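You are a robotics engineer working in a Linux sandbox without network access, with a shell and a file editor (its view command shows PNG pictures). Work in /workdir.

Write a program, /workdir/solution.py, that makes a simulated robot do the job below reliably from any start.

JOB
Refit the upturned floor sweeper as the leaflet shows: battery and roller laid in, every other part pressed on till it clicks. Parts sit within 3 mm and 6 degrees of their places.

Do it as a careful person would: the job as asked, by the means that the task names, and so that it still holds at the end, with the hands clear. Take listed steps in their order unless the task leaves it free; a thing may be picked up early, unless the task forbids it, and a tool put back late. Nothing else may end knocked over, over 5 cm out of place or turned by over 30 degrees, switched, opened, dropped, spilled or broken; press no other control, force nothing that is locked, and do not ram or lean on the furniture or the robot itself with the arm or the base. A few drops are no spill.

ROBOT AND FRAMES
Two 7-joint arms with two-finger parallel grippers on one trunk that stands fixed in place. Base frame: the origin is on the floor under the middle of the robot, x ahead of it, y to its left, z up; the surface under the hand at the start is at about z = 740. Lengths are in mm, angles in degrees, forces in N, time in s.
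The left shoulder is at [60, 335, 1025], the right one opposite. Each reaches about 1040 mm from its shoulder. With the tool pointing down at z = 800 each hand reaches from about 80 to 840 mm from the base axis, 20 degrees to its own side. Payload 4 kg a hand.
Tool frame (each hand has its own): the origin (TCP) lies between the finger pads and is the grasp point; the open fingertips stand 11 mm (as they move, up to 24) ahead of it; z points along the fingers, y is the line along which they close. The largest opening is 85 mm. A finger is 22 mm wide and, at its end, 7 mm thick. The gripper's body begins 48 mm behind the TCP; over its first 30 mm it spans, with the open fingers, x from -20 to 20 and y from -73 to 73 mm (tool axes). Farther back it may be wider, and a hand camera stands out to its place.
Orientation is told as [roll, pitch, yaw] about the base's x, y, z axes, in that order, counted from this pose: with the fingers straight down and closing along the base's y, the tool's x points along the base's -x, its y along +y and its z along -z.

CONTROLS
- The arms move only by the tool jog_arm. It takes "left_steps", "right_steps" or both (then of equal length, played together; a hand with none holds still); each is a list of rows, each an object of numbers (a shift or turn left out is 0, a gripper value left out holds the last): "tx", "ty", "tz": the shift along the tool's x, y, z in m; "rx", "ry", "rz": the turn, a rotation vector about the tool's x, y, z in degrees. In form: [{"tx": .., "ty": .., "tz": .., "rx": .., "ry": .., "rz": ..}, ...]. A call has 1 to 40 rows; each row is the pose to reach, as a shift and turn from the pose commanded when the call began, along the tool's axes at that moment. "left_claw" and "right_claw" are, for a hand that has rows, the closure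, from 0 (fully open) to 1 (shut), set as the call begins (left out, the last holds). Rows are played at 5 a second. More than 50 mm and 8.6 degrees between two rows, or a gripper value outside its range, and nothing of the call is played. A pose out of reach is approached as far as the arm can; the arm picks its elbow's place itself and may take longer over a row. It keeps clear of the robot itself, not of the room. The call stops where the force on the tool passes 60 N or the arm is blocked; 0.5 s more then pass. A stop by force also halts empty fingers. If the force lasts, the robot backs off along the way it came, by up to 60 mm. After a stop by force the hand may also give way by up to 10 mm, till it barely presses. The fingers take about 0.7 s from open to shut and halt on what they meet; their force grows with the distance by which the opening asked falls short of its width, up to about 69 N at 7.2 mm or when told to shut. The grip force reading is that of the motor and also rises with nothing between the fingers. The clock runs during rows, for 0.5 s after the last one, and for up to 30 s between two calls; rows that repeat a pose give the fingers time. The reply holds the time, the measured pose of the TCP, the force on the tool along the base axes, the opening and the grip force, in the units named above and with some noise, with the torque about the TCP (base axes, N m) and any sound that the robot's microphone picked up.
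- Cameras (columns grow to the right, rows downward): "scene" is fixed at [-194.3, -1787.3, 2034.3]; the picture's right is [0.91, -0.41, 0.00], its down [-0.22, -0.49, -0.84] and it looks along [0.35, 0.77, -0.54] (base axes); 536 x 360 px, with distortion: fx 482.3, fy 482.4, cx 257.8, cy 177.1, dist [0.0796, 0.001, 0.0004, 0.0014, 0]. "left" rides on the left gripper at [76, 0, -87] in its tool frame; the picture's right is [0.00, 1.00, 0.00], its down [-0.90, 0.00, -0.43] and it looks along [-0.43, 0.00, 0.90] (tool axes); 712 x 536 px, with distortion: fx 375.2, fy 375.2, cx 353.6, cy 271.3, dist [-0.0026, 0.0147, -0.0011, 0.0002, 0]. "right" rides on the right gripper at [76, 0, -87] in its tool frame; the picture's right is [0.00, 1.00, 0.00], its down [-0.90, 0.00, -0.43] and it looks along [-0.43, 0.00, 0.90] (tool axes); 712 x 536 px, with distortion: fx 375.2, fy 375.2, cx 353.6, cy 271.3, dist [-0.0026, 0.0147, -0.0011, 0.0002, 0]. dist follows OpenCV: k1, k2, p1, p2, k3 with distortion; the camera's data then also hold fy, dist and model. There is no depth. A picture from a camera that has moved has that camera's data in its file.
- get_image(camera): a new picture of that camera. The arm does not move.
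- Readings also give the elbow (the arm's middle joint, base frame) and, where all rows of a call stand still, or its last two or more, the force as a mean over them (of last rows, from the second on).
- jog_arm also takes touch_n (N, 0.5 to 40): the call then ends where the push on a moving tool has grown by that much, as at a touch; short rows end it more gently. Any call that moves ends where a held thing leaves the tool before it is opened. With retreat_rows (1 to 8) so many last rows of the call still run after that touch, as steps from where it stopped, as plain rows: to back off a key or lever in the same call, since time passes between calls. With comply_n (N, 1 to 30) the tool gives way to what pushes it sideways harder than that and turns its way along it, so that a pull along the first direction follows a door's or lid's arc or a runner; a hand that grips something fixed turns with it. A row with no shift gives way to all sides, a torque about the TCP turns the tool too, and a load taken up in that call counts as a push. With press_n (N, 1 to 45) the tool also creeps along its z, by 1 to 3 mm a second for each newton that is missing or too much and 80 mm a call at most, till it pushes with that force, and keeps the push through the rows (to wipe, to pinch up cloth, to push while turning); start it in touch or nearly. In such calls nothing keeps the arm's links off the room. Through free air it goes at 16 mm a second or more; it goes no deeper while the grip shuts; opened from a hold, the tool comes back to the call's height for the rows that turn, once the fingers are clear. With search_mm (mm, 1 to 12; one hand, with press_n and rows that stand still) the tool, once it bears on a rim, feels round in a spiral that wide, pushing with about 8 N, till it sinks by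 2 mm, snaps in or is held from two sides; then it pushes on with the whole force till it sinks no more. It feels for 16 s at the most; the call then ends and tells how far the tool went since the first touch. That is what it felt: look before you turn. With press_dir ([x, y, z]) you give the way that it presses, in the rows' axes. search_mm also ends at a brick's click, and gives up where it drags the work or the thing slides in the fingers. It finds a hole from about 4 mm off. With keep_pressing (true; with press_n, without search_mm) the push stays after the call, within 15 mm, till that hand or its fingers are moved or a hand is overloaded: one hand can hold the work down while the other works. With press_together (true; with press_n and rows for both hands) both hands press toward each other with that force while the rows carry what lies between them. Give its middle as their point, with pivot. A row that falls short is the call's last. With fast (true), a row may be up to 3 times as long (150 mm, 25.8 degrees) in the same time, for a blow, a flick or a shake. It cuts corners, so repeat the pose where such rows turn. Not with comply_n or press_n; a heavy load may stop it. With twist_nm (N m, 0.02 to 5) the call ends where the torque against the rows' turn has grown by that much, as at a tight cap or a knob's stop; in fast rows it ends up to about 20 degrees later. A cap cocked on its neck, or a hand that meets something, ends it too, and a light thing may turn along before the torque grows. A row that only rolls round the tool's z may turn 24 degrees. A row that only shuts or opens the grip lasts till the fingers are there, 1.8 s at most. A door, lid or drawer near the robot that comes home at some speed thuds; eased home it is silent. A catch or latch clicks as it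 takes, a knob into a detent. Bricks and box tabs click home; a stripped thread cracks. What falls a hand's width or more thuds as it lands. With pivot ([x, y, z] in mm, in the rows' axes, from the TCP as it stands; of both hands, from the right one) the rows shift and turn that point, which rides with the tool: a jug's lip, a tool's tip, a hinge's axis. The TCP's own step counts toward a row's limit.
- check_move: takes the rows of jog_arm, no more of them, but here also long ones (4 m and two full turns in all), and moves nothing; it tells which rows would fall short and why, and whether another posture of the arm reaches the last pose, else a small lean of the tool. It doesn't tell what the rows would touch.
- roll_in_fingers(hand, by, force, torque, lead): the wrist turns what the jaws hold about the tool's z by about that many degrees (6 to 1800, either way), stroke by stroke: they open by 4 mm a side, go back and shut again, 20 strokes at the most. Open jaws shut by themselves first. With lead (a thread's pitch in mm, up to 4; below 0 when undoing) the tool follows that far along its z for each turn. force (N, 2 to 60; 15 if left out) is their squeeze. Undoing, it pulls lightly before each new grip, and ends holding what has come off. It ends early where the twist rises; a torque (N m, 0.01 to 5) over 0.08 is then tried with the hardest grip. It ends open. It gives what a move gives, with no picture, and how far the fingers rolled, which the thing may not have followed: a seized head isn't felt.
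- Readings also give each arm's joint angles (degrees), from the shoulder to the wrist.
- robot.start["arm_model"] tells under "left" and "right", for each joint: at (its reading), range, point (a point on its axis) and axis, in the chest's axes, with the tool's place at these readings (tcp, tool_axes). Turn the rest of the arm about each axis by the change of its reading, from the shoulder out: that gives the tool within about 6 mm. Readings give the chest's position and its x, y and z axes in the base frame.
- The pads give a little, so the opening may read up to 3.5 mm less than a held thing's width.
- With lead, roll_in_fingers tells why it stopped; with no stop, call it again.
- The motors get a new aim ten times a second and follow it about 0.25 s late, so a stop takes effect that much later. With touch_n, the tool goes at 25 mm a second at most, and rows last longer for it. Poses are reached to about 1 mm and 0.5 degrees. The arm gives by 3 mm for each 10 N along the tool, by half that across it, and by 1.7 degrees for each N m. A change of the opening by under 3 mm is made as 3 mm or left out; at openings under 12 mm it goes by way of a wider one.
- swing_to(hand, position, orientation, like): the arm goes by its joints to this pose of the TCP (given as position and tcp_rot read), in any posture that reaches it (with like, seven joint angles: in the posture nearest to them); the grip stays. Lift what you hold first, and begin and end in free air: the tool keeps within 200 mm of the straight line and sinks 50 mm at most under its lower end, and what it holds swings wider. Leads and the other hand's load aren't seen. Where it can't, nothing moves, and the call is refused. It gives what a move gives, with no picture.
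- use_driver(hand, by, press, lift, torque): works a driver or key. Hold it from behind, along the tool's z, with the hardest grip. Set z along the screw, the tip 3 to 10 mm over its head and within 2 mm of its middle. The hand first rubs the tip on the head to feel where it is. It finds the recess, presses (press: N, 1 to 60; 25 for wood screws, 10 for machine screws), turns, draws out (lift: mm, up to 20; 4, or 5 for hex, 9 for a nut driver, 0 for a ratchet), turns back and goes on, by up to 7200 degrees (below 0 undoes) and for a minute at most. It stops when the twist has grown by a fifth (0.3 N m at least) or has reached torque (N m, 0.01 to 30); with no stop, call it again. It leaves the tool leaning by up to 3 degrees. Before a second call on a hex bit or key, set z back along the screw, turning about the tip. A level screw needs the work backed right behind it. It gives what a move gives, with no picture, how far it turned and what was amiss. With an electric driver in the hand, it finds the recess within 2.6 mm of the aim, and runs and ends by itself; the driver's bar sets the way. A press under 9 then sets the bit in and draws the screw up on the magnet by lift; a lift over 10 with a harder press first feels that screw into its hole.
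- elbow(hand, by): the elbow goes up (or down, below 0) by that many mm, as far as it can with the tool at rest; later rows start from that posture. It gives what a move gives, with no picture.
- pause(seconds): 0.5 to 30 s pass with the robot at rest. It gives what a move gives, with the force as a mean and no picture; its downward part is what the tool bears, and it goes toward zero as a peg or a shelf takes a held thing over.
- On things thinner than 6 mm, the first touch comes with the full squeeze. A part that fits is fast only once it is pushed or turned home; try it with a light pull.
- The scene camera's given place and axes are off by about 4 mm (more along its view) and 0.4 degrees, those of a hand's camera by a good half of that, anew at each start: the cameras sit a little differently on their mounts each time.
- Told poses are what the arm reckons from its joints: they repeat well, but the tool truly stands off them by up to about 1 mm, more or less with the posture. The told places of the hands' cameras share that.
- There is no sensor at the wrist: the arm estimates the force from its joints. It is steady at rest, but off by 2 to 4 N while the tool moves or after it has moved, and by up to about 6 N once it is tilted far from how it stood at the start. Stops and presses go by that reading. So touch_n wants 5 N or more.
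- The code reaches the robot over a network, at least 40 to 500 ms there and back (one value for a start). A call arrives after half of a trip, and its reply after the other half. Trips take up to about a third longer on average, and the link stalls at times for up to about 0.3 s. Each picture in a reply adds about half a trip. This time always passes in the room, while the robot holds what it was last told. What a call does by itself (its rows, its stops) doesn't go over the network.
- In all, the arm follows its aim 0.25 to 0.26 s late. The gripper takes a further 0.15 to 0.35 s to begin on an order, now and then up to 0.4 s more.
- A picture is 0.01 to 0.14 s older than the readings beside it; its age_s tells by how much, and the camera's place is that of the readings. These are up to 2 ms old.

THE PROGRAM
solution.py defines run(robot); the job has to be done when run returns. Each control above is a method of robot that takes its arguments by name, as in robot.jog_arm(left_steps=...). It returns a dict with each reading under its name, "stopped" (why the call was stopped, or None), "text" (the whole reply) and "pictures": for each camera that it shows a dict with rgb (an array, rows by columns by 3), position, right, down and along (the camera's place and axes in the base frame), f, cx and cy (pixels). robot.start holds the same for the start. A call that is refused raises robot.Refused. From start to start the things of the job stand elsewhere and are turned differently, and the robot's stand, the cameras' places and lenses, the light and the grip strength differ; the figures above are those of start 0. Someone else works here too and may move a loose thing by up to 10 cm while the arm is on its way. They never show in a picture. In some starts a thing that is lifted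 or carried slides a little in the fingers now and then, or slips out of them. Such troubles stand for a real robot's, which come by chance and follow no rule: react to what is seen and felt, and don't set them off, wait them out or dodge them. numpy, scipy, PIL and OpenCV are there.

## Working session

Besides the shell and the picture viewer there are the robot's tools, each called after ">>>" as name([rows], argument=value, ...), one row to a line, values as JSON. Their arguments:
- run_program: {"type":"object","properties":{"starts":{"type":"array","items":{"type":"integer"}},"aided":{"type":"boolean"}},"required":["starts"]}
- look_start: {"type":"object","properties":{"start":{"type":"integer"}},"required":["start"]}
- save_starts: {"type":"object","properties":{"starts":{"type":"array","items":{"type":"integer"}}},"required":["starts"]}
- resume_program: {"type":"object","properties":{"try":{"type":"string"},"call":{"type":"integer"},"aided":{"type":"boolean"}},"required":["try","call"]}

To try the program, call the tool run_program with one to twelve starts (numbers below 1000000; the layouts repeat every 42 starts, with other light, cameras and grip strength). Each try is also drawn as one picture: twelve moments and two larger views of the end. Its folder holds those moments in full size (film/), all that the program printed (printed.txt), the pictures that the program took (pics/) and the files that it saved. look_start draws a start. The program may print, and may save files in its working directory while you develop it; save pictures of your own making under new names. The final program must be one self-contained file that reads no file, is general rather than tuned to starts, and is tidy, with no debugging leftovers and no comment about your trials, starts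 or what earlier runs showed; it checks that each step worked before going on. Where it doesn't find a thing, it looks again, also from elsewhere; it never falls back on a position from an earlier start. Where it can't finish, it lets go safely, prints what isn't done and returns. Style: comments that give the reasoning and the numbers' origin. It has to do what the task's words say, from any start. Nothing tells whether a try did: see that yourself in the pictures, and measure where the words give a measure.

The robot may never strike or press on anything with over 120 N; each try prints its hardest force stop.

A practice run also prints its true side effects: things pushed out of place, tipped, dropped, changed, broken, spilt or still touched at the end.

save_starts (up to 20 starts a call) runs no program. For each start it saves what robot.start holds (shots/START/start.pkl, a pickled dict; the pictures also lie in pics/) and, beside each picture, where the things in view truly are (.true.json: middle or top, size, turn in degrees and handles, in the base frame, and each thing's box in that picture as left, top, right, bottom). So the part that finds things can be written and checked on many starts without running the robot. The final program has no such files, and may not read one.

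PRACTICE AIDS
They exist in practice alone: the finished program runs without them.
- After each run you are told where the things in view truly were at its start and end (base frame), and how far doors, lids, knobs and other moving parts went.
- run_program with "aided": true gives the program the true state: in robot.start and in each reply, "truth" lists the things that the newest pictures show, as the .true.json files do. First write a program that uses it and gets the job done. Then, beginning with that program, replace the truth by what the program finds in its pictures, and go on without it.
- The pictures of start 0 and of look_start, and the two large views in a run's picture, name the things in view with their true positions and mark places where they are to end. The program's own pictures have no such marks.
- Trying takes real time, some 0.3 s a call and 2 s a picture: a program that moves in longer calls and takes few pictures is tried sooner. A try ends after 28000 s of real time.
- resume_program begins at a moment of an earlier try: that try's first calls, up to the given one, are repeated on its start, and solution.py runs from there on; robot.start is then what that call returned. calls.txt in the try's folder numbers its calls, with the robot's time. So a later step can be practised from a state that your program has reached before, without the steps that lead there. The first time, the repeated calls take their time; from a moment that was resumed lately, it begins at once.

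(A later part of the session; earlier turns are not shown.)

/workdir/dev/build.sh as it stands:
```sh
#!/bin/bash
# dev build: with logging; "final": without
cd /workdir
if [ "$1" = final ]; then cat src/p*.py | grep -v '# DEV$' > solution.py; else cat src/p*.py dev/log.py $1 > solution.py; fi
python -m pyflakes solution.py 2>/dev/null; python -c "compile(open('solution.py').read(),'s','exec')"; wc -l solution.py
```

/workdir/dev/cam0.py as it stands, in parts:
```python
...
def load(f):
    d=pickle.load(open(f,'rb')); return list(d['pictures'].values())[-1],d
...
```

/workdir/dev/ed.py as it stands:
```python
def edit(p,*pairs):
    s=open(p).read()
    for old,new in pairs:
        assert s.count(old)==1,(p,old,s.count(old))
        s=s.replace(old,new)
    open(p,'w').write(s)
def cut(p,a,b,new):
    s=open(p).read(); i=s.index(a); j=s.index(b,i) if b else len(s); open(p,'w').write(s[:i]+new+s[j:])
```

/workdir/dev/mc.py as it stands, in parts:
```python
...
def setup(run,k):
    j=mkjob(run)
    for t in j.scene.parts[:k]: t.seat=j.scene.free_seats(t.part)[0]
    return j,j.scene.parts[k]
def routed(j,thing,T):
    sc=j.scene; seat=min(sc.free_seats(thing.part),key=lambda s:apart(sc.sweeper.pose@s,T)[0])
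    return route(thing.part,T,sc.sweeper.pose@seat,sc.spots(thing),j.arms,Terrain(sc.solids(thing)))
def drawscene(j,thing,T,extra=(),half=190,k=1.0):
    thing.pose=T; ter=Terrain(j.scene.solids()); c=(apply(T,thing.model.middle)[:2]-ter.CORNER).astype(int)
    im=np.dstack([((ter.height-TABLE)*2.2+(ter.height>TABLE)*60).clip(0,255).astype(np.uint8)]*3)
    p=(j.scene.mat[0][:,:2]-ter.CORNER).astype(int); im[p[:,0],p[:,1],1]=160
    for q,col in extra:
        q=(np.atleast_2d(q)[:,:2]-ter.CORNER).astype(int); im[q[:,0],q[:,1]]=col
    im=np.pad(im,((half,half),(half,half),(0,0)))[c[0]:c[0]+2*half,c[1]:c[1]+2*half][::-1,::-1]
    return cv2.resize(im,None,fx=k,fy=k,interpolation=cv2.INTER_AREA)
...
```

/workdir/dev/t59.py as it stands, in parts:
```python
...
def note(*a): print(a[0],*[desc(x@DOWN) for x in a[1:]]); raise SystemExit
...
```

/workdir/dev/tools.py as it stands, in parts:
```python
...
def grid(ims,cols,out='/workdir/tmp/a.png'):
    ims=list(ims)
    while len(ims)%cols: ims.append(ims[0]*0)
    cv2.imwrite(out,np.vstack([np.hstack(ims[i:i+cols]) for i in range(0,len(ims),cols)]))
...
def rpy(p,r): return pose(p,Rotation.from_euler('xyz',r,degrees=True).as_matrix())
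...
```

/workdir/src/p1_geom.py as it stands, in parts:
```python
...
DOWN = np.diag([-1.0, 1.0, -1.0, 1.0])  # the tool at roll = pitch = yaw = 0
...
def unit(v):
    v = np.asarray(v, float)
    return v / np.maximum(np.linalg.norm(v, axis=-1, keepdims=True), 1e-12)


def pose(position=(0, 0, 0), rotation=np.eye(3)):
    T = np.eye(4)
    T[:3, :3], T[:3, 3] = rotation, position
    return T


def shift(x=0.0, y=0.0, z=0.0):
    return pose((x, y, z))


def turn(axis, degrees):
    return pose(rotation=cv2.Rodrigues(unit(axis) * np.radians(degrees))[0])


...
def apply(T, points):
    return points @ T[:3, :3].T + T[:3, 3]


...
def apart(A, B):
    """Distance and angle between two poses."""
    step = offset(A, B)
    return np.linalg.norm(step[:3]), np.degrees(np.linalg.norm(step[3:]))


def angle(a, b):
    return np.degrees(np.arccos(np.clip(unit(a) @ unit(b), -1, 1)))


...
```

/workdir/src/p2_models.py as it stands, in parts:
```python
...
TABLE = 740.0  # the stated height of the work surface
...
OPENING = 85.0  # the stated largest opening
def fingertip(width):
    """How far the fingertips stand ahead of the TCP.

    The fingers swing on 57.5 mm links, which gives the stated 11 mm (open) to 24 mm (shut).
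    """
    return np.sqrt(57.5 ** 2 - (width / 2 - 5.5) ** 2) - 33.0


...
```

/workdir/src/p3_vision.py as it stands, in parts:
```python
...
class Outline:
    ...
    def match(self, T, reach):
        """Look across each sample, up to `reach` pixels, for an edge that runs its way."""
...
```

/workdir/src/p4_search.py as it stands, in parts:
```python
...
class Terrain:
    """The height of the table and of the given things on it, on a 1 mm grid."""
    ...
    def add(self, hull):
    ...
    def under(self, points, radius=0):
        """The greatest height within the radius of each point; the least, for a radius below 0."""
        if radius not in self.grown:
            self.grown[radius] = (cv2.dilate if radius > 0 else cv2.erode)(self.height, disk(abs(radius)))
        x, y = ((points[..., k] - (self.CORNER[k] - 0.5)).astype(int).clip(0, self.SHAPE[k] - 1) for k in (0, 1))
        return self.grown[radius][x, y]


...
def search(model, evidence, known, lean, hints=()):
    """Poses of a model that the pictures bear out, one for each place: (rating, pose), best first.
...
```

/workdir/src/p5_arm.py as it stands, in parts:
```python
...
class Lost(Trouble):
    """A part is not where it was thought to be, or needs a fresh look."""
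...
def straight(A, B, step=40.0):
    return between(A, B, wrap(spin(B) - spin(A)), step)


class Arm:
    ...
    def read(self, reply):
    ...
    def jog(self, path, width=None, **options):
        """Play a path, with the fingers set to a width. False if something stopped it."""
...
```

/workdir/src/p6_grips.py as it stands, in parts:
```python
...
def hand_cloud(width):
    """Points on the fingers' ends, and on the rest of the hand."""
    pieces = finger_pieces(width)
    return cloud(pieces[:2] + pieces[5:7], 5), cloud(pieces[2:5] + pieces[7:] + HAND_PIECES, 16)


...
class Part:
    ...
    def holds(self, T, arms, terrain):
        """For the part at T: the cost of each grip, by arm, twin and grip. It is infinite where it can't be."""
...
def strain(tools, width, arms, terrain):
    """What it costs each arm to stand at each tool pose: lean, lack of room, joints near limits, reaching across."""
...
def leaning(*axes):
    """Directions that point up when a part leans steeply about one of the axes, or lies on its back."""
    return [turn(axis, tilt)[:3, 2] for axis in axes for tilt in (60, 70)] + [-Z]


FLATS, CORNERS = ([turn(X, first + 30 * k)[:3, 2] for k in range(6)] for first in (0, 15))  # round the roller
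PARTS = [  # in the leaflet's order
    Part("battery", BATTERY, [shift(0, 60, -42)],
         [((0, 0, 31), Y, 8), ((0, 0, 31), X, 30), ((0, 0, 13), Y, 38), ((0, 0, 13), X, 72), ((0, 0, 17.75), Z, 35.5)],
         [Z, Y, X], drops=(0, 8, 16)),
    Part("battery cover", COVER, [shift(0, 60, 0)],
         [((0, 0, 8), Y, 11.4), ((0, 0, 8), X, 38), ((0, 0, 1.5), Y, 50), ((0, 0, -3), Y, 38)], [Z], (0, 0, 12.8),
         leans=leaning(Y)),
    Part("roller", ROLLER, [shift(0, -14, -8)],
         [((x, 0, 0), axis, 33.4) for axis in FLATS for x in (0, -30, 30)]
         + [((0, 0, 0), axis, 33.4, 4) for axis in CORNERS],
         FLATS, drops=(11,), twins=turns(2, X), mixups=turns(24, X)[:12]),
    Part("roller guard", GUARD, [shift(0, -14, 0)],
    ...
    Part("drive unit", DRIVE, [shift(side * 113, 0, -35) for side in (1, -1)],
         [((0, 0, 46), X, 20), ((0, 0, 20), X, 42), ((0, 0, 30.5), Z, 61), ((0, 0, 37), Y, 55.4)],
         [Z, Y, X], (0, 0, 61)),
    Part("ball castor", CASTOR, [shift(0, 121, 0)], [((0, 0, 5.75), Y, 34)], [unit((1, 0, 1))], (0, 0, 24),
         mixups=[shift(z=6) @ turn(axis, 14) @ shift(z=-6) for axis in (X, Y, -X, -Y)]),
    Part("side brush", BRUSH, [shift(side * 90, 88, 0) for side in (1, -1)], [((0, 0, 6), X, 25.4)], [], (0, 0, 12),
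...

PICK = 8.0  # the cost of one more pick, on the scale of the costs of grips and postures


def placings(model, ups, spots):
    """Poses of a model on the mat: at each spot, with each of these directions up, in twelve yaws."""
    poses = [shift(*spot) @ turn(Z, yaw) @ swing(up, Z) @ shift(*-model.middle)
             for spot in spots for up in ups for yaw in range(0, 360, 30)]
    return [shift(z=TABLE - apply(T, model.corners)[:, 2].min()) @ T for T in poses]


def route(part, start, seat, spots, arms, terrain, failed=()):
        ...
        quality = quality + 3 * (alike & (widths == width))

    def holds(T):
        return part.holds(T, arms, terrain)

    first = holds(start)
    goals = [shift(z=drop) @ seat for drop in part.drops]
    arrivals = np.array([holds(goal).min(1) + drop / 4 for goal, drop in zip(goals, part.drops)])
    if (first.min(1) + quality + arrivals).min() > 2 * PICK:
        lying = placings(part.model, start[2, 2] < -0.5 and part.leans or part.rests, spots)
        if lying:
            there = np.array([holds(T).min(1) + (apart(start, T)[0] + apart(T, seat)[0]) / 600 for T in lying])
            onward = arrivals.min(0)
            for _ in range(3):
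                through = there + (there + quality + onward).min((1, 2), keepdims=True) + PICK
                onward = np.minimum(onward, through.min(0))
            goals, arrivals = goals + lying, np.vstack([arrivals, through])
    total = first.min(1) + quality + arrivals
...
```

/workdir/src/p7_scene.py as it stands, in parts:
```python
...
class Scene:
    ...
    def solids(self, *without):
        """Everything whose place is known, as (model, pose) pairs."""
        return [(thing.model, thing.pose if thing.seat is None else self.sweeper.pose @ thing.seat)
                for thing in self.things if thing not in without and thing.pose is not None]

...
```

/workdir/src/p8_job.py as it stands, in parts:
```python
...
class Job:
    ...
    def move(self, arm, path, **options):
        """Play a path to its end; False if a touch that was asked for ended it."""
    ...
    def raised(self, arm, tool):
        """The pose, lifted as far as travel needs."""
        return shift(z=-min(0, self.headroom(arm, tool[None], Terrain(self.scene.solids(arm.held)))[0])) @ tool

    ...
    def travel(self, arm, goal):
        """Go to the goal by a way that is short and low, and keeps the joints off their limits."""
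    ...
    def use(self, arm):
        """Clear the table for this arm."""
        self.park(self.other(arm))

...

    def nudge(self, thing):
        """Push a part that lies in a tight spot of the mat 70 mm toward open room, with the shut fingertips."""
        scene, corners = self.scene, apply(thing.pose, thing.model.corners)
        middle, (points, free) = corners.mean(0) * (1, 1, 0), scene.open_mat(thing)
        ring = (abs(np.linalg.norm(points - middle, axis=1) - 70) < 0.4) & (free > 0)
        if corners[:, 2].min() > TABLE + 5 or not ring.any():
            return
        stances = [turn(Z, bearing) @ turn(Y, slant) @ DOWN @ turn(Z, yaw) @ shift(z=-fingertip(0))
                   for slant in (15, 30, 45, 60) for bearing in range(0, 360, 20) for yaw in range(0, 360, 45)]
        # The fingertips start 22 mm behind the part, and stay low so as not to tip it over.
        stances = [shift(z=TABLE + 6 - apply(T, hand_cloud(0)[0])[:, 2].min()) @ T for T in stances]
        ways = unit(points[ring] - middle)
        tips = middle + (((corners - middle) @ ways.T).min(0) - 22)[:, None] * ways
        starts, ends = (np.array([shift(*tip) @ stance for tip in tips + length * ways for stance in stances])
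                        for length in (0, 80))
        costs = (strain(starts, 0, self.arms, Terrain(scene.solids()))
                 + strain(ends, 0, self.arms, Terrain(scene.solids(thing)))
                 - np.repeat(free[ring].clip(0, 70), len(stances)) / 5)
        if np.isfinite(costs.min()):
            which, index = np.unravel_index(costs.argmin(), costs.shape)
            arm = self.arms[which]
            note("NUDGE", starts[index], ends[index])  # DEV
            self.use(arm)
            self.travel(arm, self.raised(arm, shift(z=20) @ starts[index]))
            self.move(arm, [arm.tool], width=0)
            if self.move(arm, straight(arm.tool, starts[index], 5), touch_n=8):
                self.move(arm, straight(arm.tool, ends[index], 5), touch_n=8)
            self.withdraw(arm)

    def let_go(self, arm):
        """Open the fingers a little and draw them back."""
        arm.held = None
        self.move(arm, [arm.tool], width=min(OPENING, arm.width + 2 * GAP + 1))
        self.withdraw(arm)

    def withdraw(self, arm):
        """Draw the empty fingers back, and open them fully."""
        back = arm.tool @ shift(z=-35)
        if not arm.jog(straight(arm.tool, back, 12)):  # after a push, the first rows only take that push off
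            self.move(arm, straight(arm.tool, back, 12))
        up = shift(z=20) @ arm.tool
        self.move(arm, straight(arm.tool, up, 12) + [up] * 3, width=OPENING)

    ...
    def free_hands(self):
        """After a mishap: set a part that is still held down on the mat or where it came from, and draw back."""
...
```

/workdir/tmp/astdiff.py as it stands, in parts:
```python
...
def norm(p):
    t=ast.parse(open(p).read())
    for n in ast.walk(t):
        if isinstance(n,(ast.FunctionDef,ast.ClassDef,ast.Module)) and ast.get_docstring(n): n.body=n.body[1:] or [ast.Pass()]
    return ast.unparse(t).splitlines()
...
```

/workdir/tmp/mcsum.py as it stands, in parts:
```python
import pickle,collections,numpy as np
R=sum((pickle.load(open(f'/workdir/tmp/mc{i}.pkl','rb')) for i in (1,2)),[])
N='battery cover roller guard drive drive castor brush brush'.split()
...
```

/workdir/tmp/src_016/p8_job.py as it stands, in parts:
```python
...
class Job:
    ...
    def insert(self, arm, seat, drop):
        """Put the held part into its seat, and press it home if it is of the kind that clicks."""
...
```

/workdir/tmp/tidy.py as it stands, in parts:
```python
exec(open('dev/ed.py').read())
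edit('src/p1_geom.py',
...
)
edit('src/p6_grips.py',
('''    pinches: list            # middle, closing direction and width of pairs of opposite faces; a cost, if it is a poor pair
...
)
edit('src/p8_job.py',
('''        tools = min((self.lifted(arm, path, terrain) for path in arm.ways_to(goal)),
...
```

```bash
cd /workdir && cat > tmp/mcdraw.py <<'EOF'
import sys; sys.argv=sys.argv[:1]
exec(open('/workdir/dev/mc.py').read())
R=[r for r in sum((pickle.load(open(f'/workdir/tmp/mc{i}.pkl','rb')) for i in (1,2)),[]) if not r[4]]
R.insert(0,('032_start153',4,'mat',rpy([452.7,-197.5,760.8],[-77.2,-89.8,-3.1]),False))
ims=[]
for i,(run,k,w,T,ok) in enumerate(R[:24]):
    j,thing=setup(run,k)
    if i==0: j.scene.parts[4].pose,j.scene.parts[5].pose=sorted([j.scene.parts[4].pose,j.scene.parts[5].pose],key=lambda T:T[1,3])
    t0=time.time(); h=thing.part.holds(T,j.arms,Terrain(j.scene.solids(thing))); dt=time.time()-t0
    im=drawscene(j,thing,T,[(apply(T,thing.model.points),(0,0,255))],half=150,k=.7)
    cv2.putText(im,f"{i} {thing.part.name[:9]} g{np.isfinite(h).sum()} {dt:.2f}s",(2,12),0,.42,(0,255,255)); ims.append(im)
grid(ims,6)
EOF
OMP_NUM_THREADS=1 python tmp/mcdraw.py
```

```text
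(no output)
```

View /workdir/tmp/a.png

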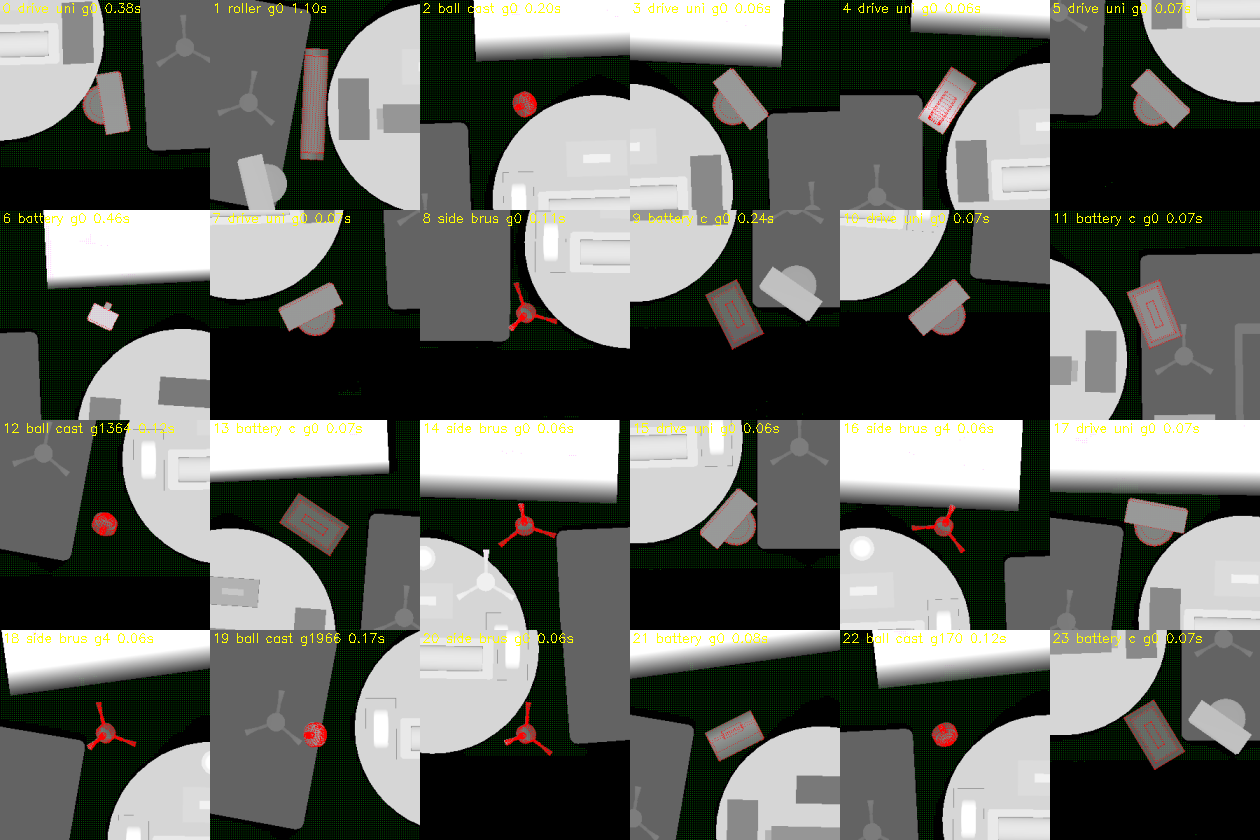

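```bash
cd /workdir && rm -rf tmp/src_032 && cp -r src tmp/src_032 && cat > tmp/e1.py <<'EOF'
exec(open('dev/ed.py').read())
edit('src/p6_grips.py',
('''         [((0, 0, 31), Y, 8), ((0, 0, 31), X, 30), ((0, 0, 13), Y, 38), ((0, 0, 13), X, 72), ((0, 0, 17.75), Z, 35.5)],
''','''         [((0, 0, 31), Y, 8), ((0, 0, 31), X, 30), ((0, 0, 13), Y, 38), ((0, 0, 13), X, 72), ((0, 0, 17.75), Z, 35.5),
          ((0, 11, 13), Z, 26, POOR), ((26, 0, 13), Z, 26, POOR)],
'''),
('''         [((0, 0, 8), Y, 11.4), ((0, 0, 8), X, 38), ((0, 0, 1.5), Y, 50), ((0, 0, -3), Y, 38)], [Z], (0, 0, 12.8),
         leans=leaning(Y)),
''','''         [((0, 0, 8), Y, 11.4), ((0, 0, 8), X, 38), ((0, 0, 1.5), Y, 50), ((0, 0, -3), Y, 38),
          ((0, 0, -3), X, 72, POOR), ((0, 14, -1.5), Z, 9, POOR), ((29, 0, -1.5), Z, 9, POOR)],
         [Z], (0, 0, 12.8), leans=leaning(X, Y)),
'''),
('''         + [((0, 0, 0), axis, 33.4, 4) for axis in CORNERS],
''','''         + [((0, 0, 0), axis, 33.4, 4) for axis in CORNERS],
'''),
('''         [((0, 0, 46), X, 20), ((0, 0, 20), X, 42), ((0, 0, 30.5), Z, 61), ((0, 0, 37), Y, 55.4)],
''','''         [((0, 0, 46), X, 20), ((0, 0, 20), X, 42), ((0, 0, 30.5), Z, 61), ((0, 0, 37), Y, 55.4),
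          ((15, 0, 17.5), Z, 35, POOR)],
'''),
('''         mixups=[shift(z=6) @ turn(axis, 14)''','''         leans=[X, unit((1, 0, 1))], mixups=[shift(z=6) @ turn(axis, 14)'''),
('''FLATS, CORNERS =''','''PICK = 8.0   # the cost of one more pick, on the scale of the costs of grips and postures
POOR = 20.0  # the cost of a grip at a part's edge, which is only for fetching it out of a tight spot
FLATS, CORNERS ='''),
('''

PICK = 8.0  # the cost of one more pick, on the scale of the costs of grips and postures
''',''),
)
cut('src/p6_grips.py','''    if (first.min(1) + quality + arrivals).min() > 2 * PICK:
''',None,'''    ups, limit = part.leans if part.leans and start[2, 2] < -0.5 else part.rests, 2 * PICK
    for ups, limit in (ups, 2 * PICK), ([*ups, start[2, :3]], 1e9):  # failing all else, it is set down as it lies now
        lying = placings(part.model, ups, spots)
        if lying and np.isfinite(first.min()) and (first.min(1) + quality + arrivals).min() > limit:
            there = np.array([holds(T).min(1) + (apart(start, T)[0] + apart(T, seat)[0]) / 600 for T in lying])
            onward = arrivals[:len(part.drops)].min(0)
            for _ in range(3):
                through = there + (there + quality + onward).min((1, 2), keepdims=True) + PICK
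                onward = np.minimum(onward, through.min(0))
            goals, arrivals = goals + lying, np.vstack([arrivals, through])
    total = first.min(1) + quality + arrivals
    if not np.isfinite(total.min()):
        return None
    goal, arm, grip = np.unravel_index(total.argmin(), total.shape)
    return arms[arm], part.twins[first[arm, :, grip].argmin()] @ grips[grip], widths[grip], goals[goal]


@functools.cache
def stances():
    """Poses of the shut hand, leaning every way, with its fingertips standing on the origin."""
    tools = [turn(Z, bearing) @ turn(Y, slant) @ DOWN @ turn(Z, yaw) @ shift(z=-fingertip(0))
             for slant in (8, 22, 38, 55) for bearing in range(0, 360, 30) for yaw in range(0, 360, 30)]
    return np.array([shift(z=-apply(T, hand_cloud(0)[0])[:, 2].min()) @ T for T in tools])


def slides(part, T, terrain, mat, arms):
    """Straight slides of the part at T that meet nothing and end on the table: (worth, direction, length).

    A slide is worth more the more grips and room it opens up, for a pushed part also turns and strays.
    """
    body, middle = apply(T, part.model.points), apply(T, part.model.middle)
    foot = body[:, 2].min()
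    around = cv2.distanceTransform(np.uint8(terrain.height < foot + 3), cv2.DIST_L2, 3)
    for bearing in range(0, 360, 15):
        way = turn(Z, bearing)[:3, 0]
        for length in range(10, 151, 10):
            moved, end = body + length * way, middle + length * way
            ground = terrain.under(end, -10)
            if (terrain.under(moved, -2) - moved[:, 2]).max() > 2 or ground < foot - 20:  # a board is 18 high
                break
            if length in (20, 40, 70, 110, 150) and (ground > TABLE or abs(mat - end)[:, :2].max(1).min() < 3):
                grips = np.isfinite(part.holds(shift(*length * way) @ T, arms, terrain)).sum()
                clear = min(around[tuple((end[:2] - terrain.CORNER).astype(int))], 100)
                yield 3 * np.log1p(grips) + 10 * (grips > 0) + clear / 10 - length / 50, way, length


def best_push(part, T, others, mat, arms):
    """The push with the shut fingertips that best frees the part at T, if any: the arm, its first pose and its shift."""
    terrain, occupied = Terrain(others), Terrain(others + [(part.model, T)])
    middle = apply(T, part.model.middle)
    body = apply(T, part.model.points) - middle
    best, least = None, np.inf
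    for worth, way, length in sorted(slides(part, T, terrain, mat, arms), key=lambda slide: -slide[0]):
        across = np.cross(Z, way)
        # The fingertips start 17 mm behind the part. Low down and in line with its middle, they neither tip
        # nor turn it; but in a tight spot they may have to push off the middle, or from over a board.
        for aside, height in itertools.product((0, 0.25, -0.25), (5, 23)):
            line = aside * np.ptp(body @ across)
            met = body[(abs(body @ across - line) < 12) & (body[:, 2] > body[:, 2].min() + height + 2)]
            cost = 16 * abs(aside) + height / 6 - worth
            if cost > least or not len(met):
                continue
            tip = middle + ((met @ way).min() - 17) * way + line * across + (body[:, 2].min() + height) * Z
            tools, step = shift(*tip) @ stances(), (length + 10) * way
            costs = cost + strain(tools, 0, arms, occupied)
            free = np.flatnonzero(np.isfinite(costs).any(0))
            costs[:, free] += np.mean([strain(shift(*k / 4 * step) @ tools[free], 0, arms, terrain) for k in (1, 2, 3, 4)], 0)
            if costs.min() < least:
                arm, index = np.unravel_index(costs.argmin(), costs.shape)
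                best, least = (arms[arm], tools[index], step), costs.min()
    return best
''')
edit('src/p6_grips.py',('''    ups, limit = part.leans if part.leans and start[2, 2] < -0.5 else part.rests, 2 * PICK
    for ups, limit in (ups, 2 * PICK), ([*ups, start[2, :3]], 1e9):  # failing all else, it is set down as it lies now
''','''    usual = part.leans if part.leans and start[2, 2] < -0.5 else part.rests
    for ups, limit in (usual, 2 * PICK), ([*usual, start[2, :3]], 1e9):  # failing all else, it is set down as it lies
'''))
cut('src/p8_job.py','    def nudge(self, thing):','    def let_go(self, arm):','''    def nudge(self, thing):
        """Push a part out of a spot that is too tight for any grip. The push ends if the part meets something."""
        points, bare = self.scene.mat
        push = best_push(thing.part, thing.pose, self.scene.solids(thing), points[bare > 15], self.arms)
        if push:
            arm, start, step = push
            note("NUDGE", start, step)  # DEV
            self.use(arm)
            self.travel(arm, self.raised(arm, shift(z=20) @ start))
            self.move(arm, [arm.tool], width=0)
            if self.move(arm, straight(arm.tool, start, 5), touch_n=8):
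                self.move(arm, straight(arm.tool, shift(*step) @ start, 5), touch_n=8)
            self.withdraw(arm)

''')
EOF
python tmp/e1.py && dev/build.sh && cat > tmp/mcfix.py <<'EOF'
import sys; A=sys.argv[1:]; sys.argv=sys.argv[:1]
exec(open('/workdir/dev/mc.py').read())
R=[r for r in sum((pickle.load(open(f'/workdir/tmp/mc{i}.pkl','rb')) for i in (1,2)),[]) if not r[4]]
R.insert(0,('032_start153',4,'mat',rpy([452.7,-197.5,760.8],[-77.2,-89.8,-3.1]),False))
for i,(run,k,w,T,ok) in enumerate(R):
    if i%2!=int(A[0]) or (A[1:] and str(i) not in A[1:]): continue
    j,thing=setup(run,k)
    if i==0: j.scene.parts[4].pose,j.scene.parts[5].pose=sorted([j.scene.parts[4].pose,j.scene.parts[5].pose],key=lambda T:T[1,3])
    s=f"{i:2} {thing.part.name[:9]:9} {w[0]} up{np.round(T[2,:3],1)}"; t0=time.time()
    for n in range(3):
        thing.pose=T; leg=routed(j,thing,T)
        if leg: s+=f" grip w{leg[2]} to up{np.round(leg[3][2,:3],1)}"; break
        pts,bare=j.scene.mat; p=best_push(thing.part,T,j.scene.solids(thing),pts[bare>15],j.arms)
        if not p: s+=' STUCK'; break
        s+=f" push{np.round(p[2][:2])} lean{angle(p[1][:3,2],-Z):.0f}"; T=shift(*p[2]-10*unit(p[2]))@T
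    print(s,f"{time.time()-t0:.0f}s",flush=True)
EOF
export OMP_NUM_THREADS=1; (python tmp/mcfix.py 0 > tmp/o0 & python tmp/mcfix.py 1 > tmp/o1; wait); cat tmp/o0 tmp/o1 | sort -n | sed 's/  */ /g'
```

```text
2084 solution.py
 0 drive uni m up[ 1. -0. 0.] grip w35.0 to up[0. 1. 0.] 3s
 1 roller m up[ 0. -0.6 0.8] push[-160. 0.] lean22 grip w33.4 to up[ 0. -0.5 0.9] 30s
 2 ball cast m up[-0.6 -0.3 -0.7] push[-40. 69.] lean8 grip w34 to up[1. 0. 0.] 13s
 3 drive uni m up[-1. -0. 0.] grip w35.0 to up[1. 0. 0.] 3s
 4 drive uni m up[ 0. 0.6 -0.8] push[ 48. -13.] lean22 grip w42.0 to up[0. 1. 0.] 3s
 5 drive uni m up[ 1. -0. 0.] grip w35.0 to up[1. 0. 0.] 2s
 6 battery m up[-1. 0. -0.] grip w26.0 to up[1. 0. 0.] 6s
 7 drive uni m up[ 1. 0. -0.] grip w35.0 to up[1. 0. 0.] 2s
 8 side brus m up[-0.6 -0.3 0.8] push[-43. -25.] lean8 grip w25.4 to up[0. 0. 1.] 0s
 9 battery c m up[ 0. -0. -1.] push[ 0. 50.] lean8 grip w50.0 to up[0.9 0. 0.3] 5s
10 drive uni m up[ 1. -0. 0.] grip w35.0 to up[1. 0. 0.] 2s
11 battery c b up[ 0. 0. -1.] grip w72.0 to up[ 0. 0. -1.] 5s
12 ball cast m up[-0.6 0.3 -0.7] grip w34 to up[1. 0. 0.] 10s
13 battery c m up[ 0. 0. -1.] grip w72.0 to up[ 0. 0. -1.] 4s
14 side brus m up[-0.6 -0.3 0.8] push[21. 21.] lean8 grip w25.4 to up[0. 0. 1.] 0s
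15 drive uni m up[1. 0. 0.] push[-50. 0.] lean22 grip w35.0 to up[0. 1. 0.] 3s
16 side brus m up[-0. 0.7 0.8] grip w25.4 to up[-0. 0.7 0.8] 0s
17 drive uni m up[ 1. 0. -0.] push[ 15. -26.] lean8 STUCK 1s
18 side brus m up[-0. 0.7 0.8] grip w25.4 to up[-0. 0.7 0.8] 0s
19 ball cast b up[-0.6 0.3 -0.7] grip w34 to up[1. 0. 0.] 11s
20 side brus m up[-0. 0.7 0.8] push[ 15. -26.] lean22 grip w25.4 to up[0. 0. 1.] 1s
21 battery m up[-0. -0.5 -0.8] push[ 43. -25.] lean38 grip w72.0 to up[-0. -0.5 -0.8] 15s
22 ball cast m up[ 0.1 0.7 -0.7] grip w34 to up[1. 0. 0.] 10s
23 battery c m up[ 0. 0. -1.] push[-21. 21.] lean8 grip w50.0 to up[0.9 0. 0.3] 6s
24 drive uni m up[ 1. -0. 0.] grip w35.0 to up[0. 1. 0.] 2s
25 ball cast m up[-0.3 -0.6 -0.7] grip w34 to up[1. 0. 0.] 11s
26 ball cast m up[-0.6 -0.3 -0.7] grip w34 to up[1. 0. 0.] 11s
27 roller gu m up[ 0. 0. -1.] push[-57. 57.] lean8 grip w57 to up[0.9 0. 0.5] 4s
28 drive uni m up[-1. -0. 0.] push[-48. 13.] lean22 grip w35.0 to up[1. 0. 0.] 4s
29 side brus m up[-0. 0.7 0.8] grip w25.4 to up[-0. 0.7 0.8] 0s
30 drive uni m up[-1. 0. 0.] push[-50. 0.] lean22 grip w35.0 to up[1. 0. 0.] 3s
31 ball cast m up[ 0.5 0.5 -0.7] grip w34 to up[1. 0. 0.] 10s
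32 drive uni m up[ 1. -0. 0.] push[21. 21.] lean22 push[15. 26.] lean22 grip w35.0 to up[0. 1. 0.] 4s
33 roller m up[0. 0.9 0.4] push[-155. -41.] lean22 grip w33.4 to up[ 0. -0.5 -0.9] 20s
34 battery c m up[ 0. 0. -1.] STUCK 1s
35 drive uni m up[-1. 0. -0.] grip w35.0 to up[0. 1. 0.] 3s
36 battery c m up[ 0. 0. -1.] push[-15. -26.] lean8 grip w50.0 to up[ 0. 0. -1.] 16s
37 drive uni m up[-1. -0. 0.] grip w35.0 to up[1. 0. 0.] 3s
38 drive uni m up[-1. -0. -0.] push[ 8. -29.] lean22 STUCK 1s
```

```bash
cd /workdir && grep -h "left the tool" runs/0{22,23,24,25,29,30,31,32}_*/log.txt | sed -E 's/.*steps=([0-9]+)( touch_n=[0-9]+)?.* p=\[([^]]*)\].*STOP row ([0-9]+).*/\4\/\1\2/' | tr '\n' ' '; echo; cat dev/x_flip.py | head -30
```

```text
139 jog_arm l steps=40 t=355.8 p=[778.6, 402.6, 835.0] r=[8.3, -6.4, -44.7] F=[-1.1, 0.1, -0.6] w=0.0 j=[47, -15, 63, -123] STOP stopped in row 13 (left hand): the held thing left the tool; the commanded pose is now the measured one {'stopped in row 13 (left hand)': 'the held thing left the tool; the commanded pose is now the measured one'} 53 jog_arm r steps=13 t=154.1 p=[615.5, -30.7, 855.6] r=[0.2, 0.1, -91.2] F=[1.4, 0.2, 1.1] w=0.0 j=[26, 53, -5, 58, 4, 69, 58] STOP stopped in row 9 (right hand): the held thing left the tool; the commanded pose is now the measured one {'stopped in row 9 (right hand)': 'the held thing left the tool; the commanded pose is now the measured one'} 109 jog_arm r steps=24 t=266.0 p=[549.5, -364.9, 831.9] r=[-9.5, -4.6, 158.7] F=[0.4, -0.2, -0.8] w=1.7 j=[-23, 42, -20, 92, 4, 50, -16] STOP stopped in row 6 (right hand): the held thing left the tool; the commanded pose is now the measured one {'stopped in row 6 (right hand)': 'the held thing left the tool; the commanded pose is now the measured one'} 151 jog_arm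 l steps=30 t=364.1 p=[506.9, 274.6, 813.1] r=[-13.7, -29.7, 111.3] F=[2.3, 4.9, 0.7] w=37.2 j=[31, 45, 6, 98, 32, 54, 24] STOP stopped in row 5 (left hand): the held thing left the tool; the commanded pose is now the measured one {'stopped in row 5 (left hand)': 'the held thing left the tool; the commanded pose is now the measured one'} 54 jog_arm r steps=13 t=178.3 p=[595.1, -21.1, 854.6] r=[0.0, 0.1, 90.3] F=[-0.2, 0.8, 0.8] w=0.0 j=[40, 52, 24, 62, -20, 69, -108] STOP stopped in row 11 (right hand): the held thing left the tool; the commanded pose is now the measured one {'stopped in row 11 (right hand)': 'the held thing left the tool; the commanded pose is now the measured one'} 91 jog_arm l steps=16 t=269.8 p=[530.5, 118.6, 857.9] r=[0.2, -0.1, 75.2] F=[-0.7, 2.7, 1.6] w=0.0 j=[29, 39, 8, 88, -6, 54, 85] STOP stopped in row 7 (left hand): the held thing left the tool; the commanded pose is now the measured one {'stopped in row 7 (left hand)': 'the held thing left the tool; the commanded pose is now the measured one'} 176 jog_arm r steps=21 t=424.4 p=[495.9, -324.7, 818.5] r=[-3.5, -18.8, -163.2] F=[-1.0, 0.7, 1.0] w=49.6 j=[-2, 46, -6, 86, 6, 68, 10] STOP stopped in row 5 (right hand): the held thing left the tool; the commanded pose is now the measured one {'stopped in row 5 (right hand)': 'the held thing left the tool; the commanded pose is now the measured one'} 188 jog_arm r steps=40 t=502.4 p=[803.0, -405.0, 835.4] r=[-16.2, -7.0, 59.6] F=[-0.4, 0.3, -0.1] w=0.0 j=[-9, 59, -9, 52, 11, 52, -121] STOP stopped in row 14 (right hand): the held thing left the tool; the commanded pose is now the measured one {'stopped in row 14 (right hand)': 'the held thing left the tool; the commanded pose is now the measured one'} 226 jog_arm l steps=31 t=555.6 p=[738.7, 358.7, 814.6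] r=[-28.5, 51.2, -157.3] F=[0.1, -0.1, -0.1] w=0.0 j=[50, 79, 68, 80, -17, 32, -52] STOP stopped in row 6 (left hand): the held thing left the tool; the commanded pose is now the measured one {'stopped in row 6 (left hand)': 'the held thing left the tool; the commanded pose is now the measured one'} 143 jog_arm l steps=39 t=374.1 p=[624.2, 329.9, 855.6] r=[0.4, 0.0, -67.1] F=[-0.4, -0.7, -1.1] w=0.0 j=[22, 49, 42, 78, -33, 65, -89] STOP stopped in row 15 (left hand): the held thing left the tool; the commanded pose is now the measured one {'stopped in row 15 (left hand)': 'the held thing left the tool; the commanded pose is now the measured one'} 111 jog_arm r steps=23 t=256.8 p=[557.9, -295.1, 830.9] r=[-10.1, 0.7, -178.4] F=[-1.5, 0.9, -0.9] w=5.9 j=[1, 39, 5, 94, -18, 48, 17] STOP stopped in row 6 (right hand): the held thing left the tool; the commanded pose is now the measured one {'stopped in row 6 (right hand)': 'the held thing left the tool; the commanded pose is now the measured one'} 258 jog_arm l steps=24 t=574.4 p=[688.4, 438.8, 788.6] r=[18.0, 10.1, -84.0] F=[-1.2, 2.0, 0.3] w=0.0 j=[21, 57, 48, 87, -51, 38, -51] STOP stopped in row 11 (left hand): the held thing left the tool; the commanded pose is now the measured one {'stopped in row 11 (left hand)': 'the held thing left the tool; the commanded pose is now the measured one'} 158 jog_arm r steps=40 t=369.4 p=[791.2, -398.4, 835.8] r=[-16.5, -9.7, 51.9] F=[-0.6, -2.1, 0.3] w=0.0 j=[11, 59, 38, 60, -40, 52, -103] STOP stopped in row 13 (right hand): the held thing left the tool; the commanded pose is now the measured one {'stopped in row 13 (right hand)': 'the held thing left the tool; the commanded pose is now the measured one'} 174 jog_arm r steps=18 t=411.7 p=[773.4, -310.8, 835.6] r=[-0.6, 28.7, -154.0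] F=[-0.7, -1.7, -0.7] w=0.0 j=[-6, 51, -1, 74, -27, 33, 51] STOP stopped in row 7 (right hand): the held thing left the tool; the commanded pose is now the measured one {'stopped in row 7 (right hand)': 'the held thing left the tool; the commanded pose is now the measured one'} 33 jog_arm l steps=13 t=102.1 p=[630.1, 135.2, 871.2] r=[-0.3, 0.5, 179.7] F=[1.3, 0.6, 0.6] w=0.0 j=[29, 49, 21, 66, -17, 68, -8] STOP stopped in row 5 (left hand): the held thing left the tool; the commanded pose is now the measured one {'stopped in row 5 (left hand)': 'the held thing left the tool; the commanded pose is now the measured one'} 108 jog_arm r steps=22 t=304.9 p=[534.5, -345.0, 816.7] r=[0.8, 0.0, 72.4] F=[0.2, -0.5, -0.4] w=0.0 j=[13, 40, 24, 98, -21, 47, -87] STOP stopped in row 9 (right hand): the held thing left the tool; the commanded pose is now the measured one {'stopped in row 9 (right hand)': 'the held thing left the tool; the commanded pose is now the measured one'} 125 jog_arm r steps=16 t=351.8 p=[589.4, -180.8, 854.5] r=[0.1, 0.8, -99.3] F=[0.4, 0.2, -1.3] w=0.0 j=[4, 44, -21, 80, 16, 58, 53] STOP stopped in row 9 (right hand): the held thing left the tool; the commanded pose is now the measured one {'stopped in row 9 (right hand)': 'the held thing left the tool; the commanded pose is now the measured one'} 169 jog_arm l steps=16 t=444.8 p=[505.9, 188.5, 863.4] r=[0.4, 0.1, 149.4] F=[-0.7, 0.3, 1.3] w=0.0 j=[17, 33, -1, 98, 0, 49, 13] STOP stopped in row 6 (left hand): the held thing left the tool; the commanded pose is now the measured one {'stopped in row 6 (left hand)': 'the held thing left the tool; the commanded pose is now the measured one'} 194 jog_arm l steps=27 t=531.3 p=[592.9, 413.0, 799.6] r=[0.3, -0.1, -158.1] F=[0.5, 2.0, -0.7] w=0.0 j=[-12, 46, -4, 85,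 4, 49, -16] STOP stopped in row 8 (left hand): the held thing left the tool; the commanded pose is now the measured one {'stopped in row 8 (left hand)': 'the held thing left the tool; the commanded pose is now the measured one'} 209 jog_arm l steps=19 t=569.8 p=[584.0, 307.4, 807.3] r=[-1.1, -0.2, 174.8] F=[0.2, 0.3, 0.4] w=0.0 j=[-5, 45, -14, 88, 14, 49, -9] STOP stopped in row 5 (left hand): the held thing left the tool; the commanded pose is now the measured one {'stopped in row 5 (left hand)': 'the held thing left the tool; the commanded pose is now the measured one'} 257 jog_arm r steps=19 t=717.5 p=[535.5, -431.6, 800.1] r=[0.1, -0.2, 153.8] F=[0.4, -1.2, -2.3] w=0.0 j=[-24, 43, -18, 96, 18, 44, -29] STOP stopped in row 5 (right hand): the held thing left the tool; the commanded pose is now the measured one {'stopped in row 5 (right hand)': 'the held thing left the tool; the commanded pose is now the measured one'} 53 jog_arm r steps=13 t=165.3 p=[594.1, 57.1, 854.5] r=[0.2, -0.2, -88.8] F=[0.4, 0.0, 0.7] w=0.0 j=[34, 58, -4, 48, 4, 74, 53] STOP stopped in row 13 (right hand): the held thing left the tool; the commanded pose is now the measured one {'stopped in row 13 (right hand)': 'the held thing left the tool; the commanded pose is now the measured one'} 90 jog_arm l steps=18 t=210.1 p=[518.5, 197.4, 856.9] r=[4.0, 8.0, 102.7] F=[1.1, 0.9, 0.1] w=22.4 j=[-14, 42, -40, 95, 21, 52, 47] STOP stopped in row 11 (left hand): the held thing left the tool; the commanded pose is now the measured one {'stopped in row 11 (left hand)': 'the held thing left the tool; the commanded pose is now the measured one'} 53 jog_arm r steps=12 t=164.1 p=[602.6, 109.6, 854.4] r=[-0.3, 0.0, -90.3] F=[-0.4, -1.2, 0.5] w=0.0 j=[34, 68, -26, 28, 24, 86, 44] STOP stopped in row 12 (right hand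): the held thing left the tool; the commanded pose is now the measured one {'stopped in row 12 (right hand)': 'the held thing left the tool; the commanded pose is now the measured one'} 145 jog_arm r steps=24 t=376.6 p=[458.4, -195.3, 825.2] r=[10.5, -17.3, 153.1] F=[-1.5, 1.5, 3.2] w=0.0 j=[22, 44, 11, 89, -11, 68, -32] STOP stopped in row 6 (right hand): the held thing left the tool; the commanded pose is now the measured one {'stopped in row 6 (right hand)': 'the held thing left the tool; the commanded pose is now the measured one'} 131 jog_arm r steps=16 t=311.5 p=[494.8, -198.7, 885.3] r=[0.4, 0.3, -138.2] F=[-1.0, 0.4, 0.4] w=0.0 j=[12, 30, -7, 99, 5, 51, 21] STOP stopped in row 9 (right hand): the held thing left the tool; the commanded pose is now the measured one {'stopped in row 9 (right hand)': 'the held thing left the tool; the commanded pose is now the measured one'} 


# experiment: the cover, the guard and a brush are first dropped on their backs
_fit_in = Job.fit_in
def _fi(self, thing):
    sc = self.scene
    if thing in (sc.parts[1], sc.parts[3], sc.parts[7]):
        axes = (X, -X) if thing.model is BRUSH else (Y,)
        terrain = Terrain(sc.solids(thing)); spots = sc.spots(thing)
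        best = None
        for T in placings(thing.model, [turn(a, t)[:3, 2] for a in axes for t in (110, 120)], spots):
            c = thing.part.holds(T, self.arms, terrain).min(1)
            up = np.array([thing.part.holds(U, self.arms, terrain).min(1) for U in [thing.pose]]).min(0)
            slanted = abs(thing.part.grips[0][:, 2, 2] + 0.5) < 0.05
            cost = min((c + up).min(), (c[:, slanted]).min() + 50)
            if best is None or cost < best[0]: best = cost, T
        note("FLIP", thing.part.name, *best)
        for _ in range(3):
            try:
                arm, goal = self.pick(thing, inv(sc.sweeper.pose) @ best[1])
                self.set_down(arm, [goal])
                if goal[2, 2] < 0: break
            except Trouble as t:
                note("FLIPTROUBLE", t); self.free_hands(); self.look_for(thing)
        self.look_for(thing); note("FLIPPED", thing.pose)
    _fit_in(self, thing)
Job.fit_in = _fi
```

```bash
cd /workdir && cat > dev/x_drop.py <<'EOF'


# experiment: every part is dropped once on its first carry
_move, _fit_in = Job.move, Job.fit_in
_dropped, _rng = set(), np.random.default_rng()
def _mv(self, arm, path, **options):
    thing = arm.held
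    if thing and id(thing) not in _dropped and len(path) > 9 and not options:
        _dropped.add(id(thing))
        r = np.array([np.linalg.norm((apply(T @ arm.hold, thing.model.middle) - self.scene.sweeper.pose[:3, 3])[:2]) for T in path])
        gap = np.flatnonzero((r > 130) & (r < 200))
        k = _rng.choice(gap) if len(gap) and _rng.random() < 0.55 else _rng.integers(4, min(15, len(path)))
        k = int(np.clip(k, 3, len(path) - 1))
        _move(self, arm, path[:k - 1])
        arm.jog(path[k - 1:k + 2], width=min(OPENING, arm.width + 25))
        thing.pose = path[k] @ arm.hold; arm.held = None
        note("DROP", thing.part.name, int(k), len(path), thing.pose)
        raise Lost("dropped on purpose")
    return _move(self, arm, path, **options)
def _fi(self, thing):
    try:
        _fit_in(self, thing)
    except Trouble as t:
        note("FAILED", t); print("FAILED", t, "at call", self.robot._n)
        self.free_hands()
Job.move, Job.fit_in = _mv, _fi
EOF
dev/build.sh dev/x_drop.py; cat > dev/dsum.py <<'EOF'
import sys,re,glob
for d in sorted(glob.glob(f'/workdir/runs/{sys.argv[1]}*')):
    n=0; out=[]; cur=None
    for l in open(d+'/log.txt').read().splitlines():
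        m=re.match(r'(\d+) ',l)
        if m:
            n=m[1]
            if cur is not None and 'STOP' in l and 'as was asked' not in l and 'sank' not in l: cur.append('STOP'+n+('slip' if 'left the tool' in l else ''))
            continue
        w=l.split()
        if w[1]=='DROP': cur=[f"{n}:{w[2][:5]}{w[3][:2] if not w[3].isdigit() else ''}"]; out.append(cur)
        elif cur is None: continue
        elif w[1]=='route': cur.append('w'+re.search(r' (?:left|right) (\d+)',l)[1])
        elif w[1]=='NUDGE': cur.append('NUDGE'+n)
        elif w[1]=='TROUBLE' and 'purpose' not in l and 'no grip' not in l: cur.append('!'+''.join(x[0] for x in w[2:])[-6:])
        elif w[1]=='TROUBLE' and 'no grip' in l: cur.append('-')
        elif w[1]=='FAILED': cur.append('FAILED'+n)
    print(d.split('/')[-1][4:],' | '.join(' '.join(c) for c in out if len(c)>int(sys.argv[2]) or any(x[0] in 'NFS-' for x in c[1:])))
EOF
```

```text
2110 solution.py
```

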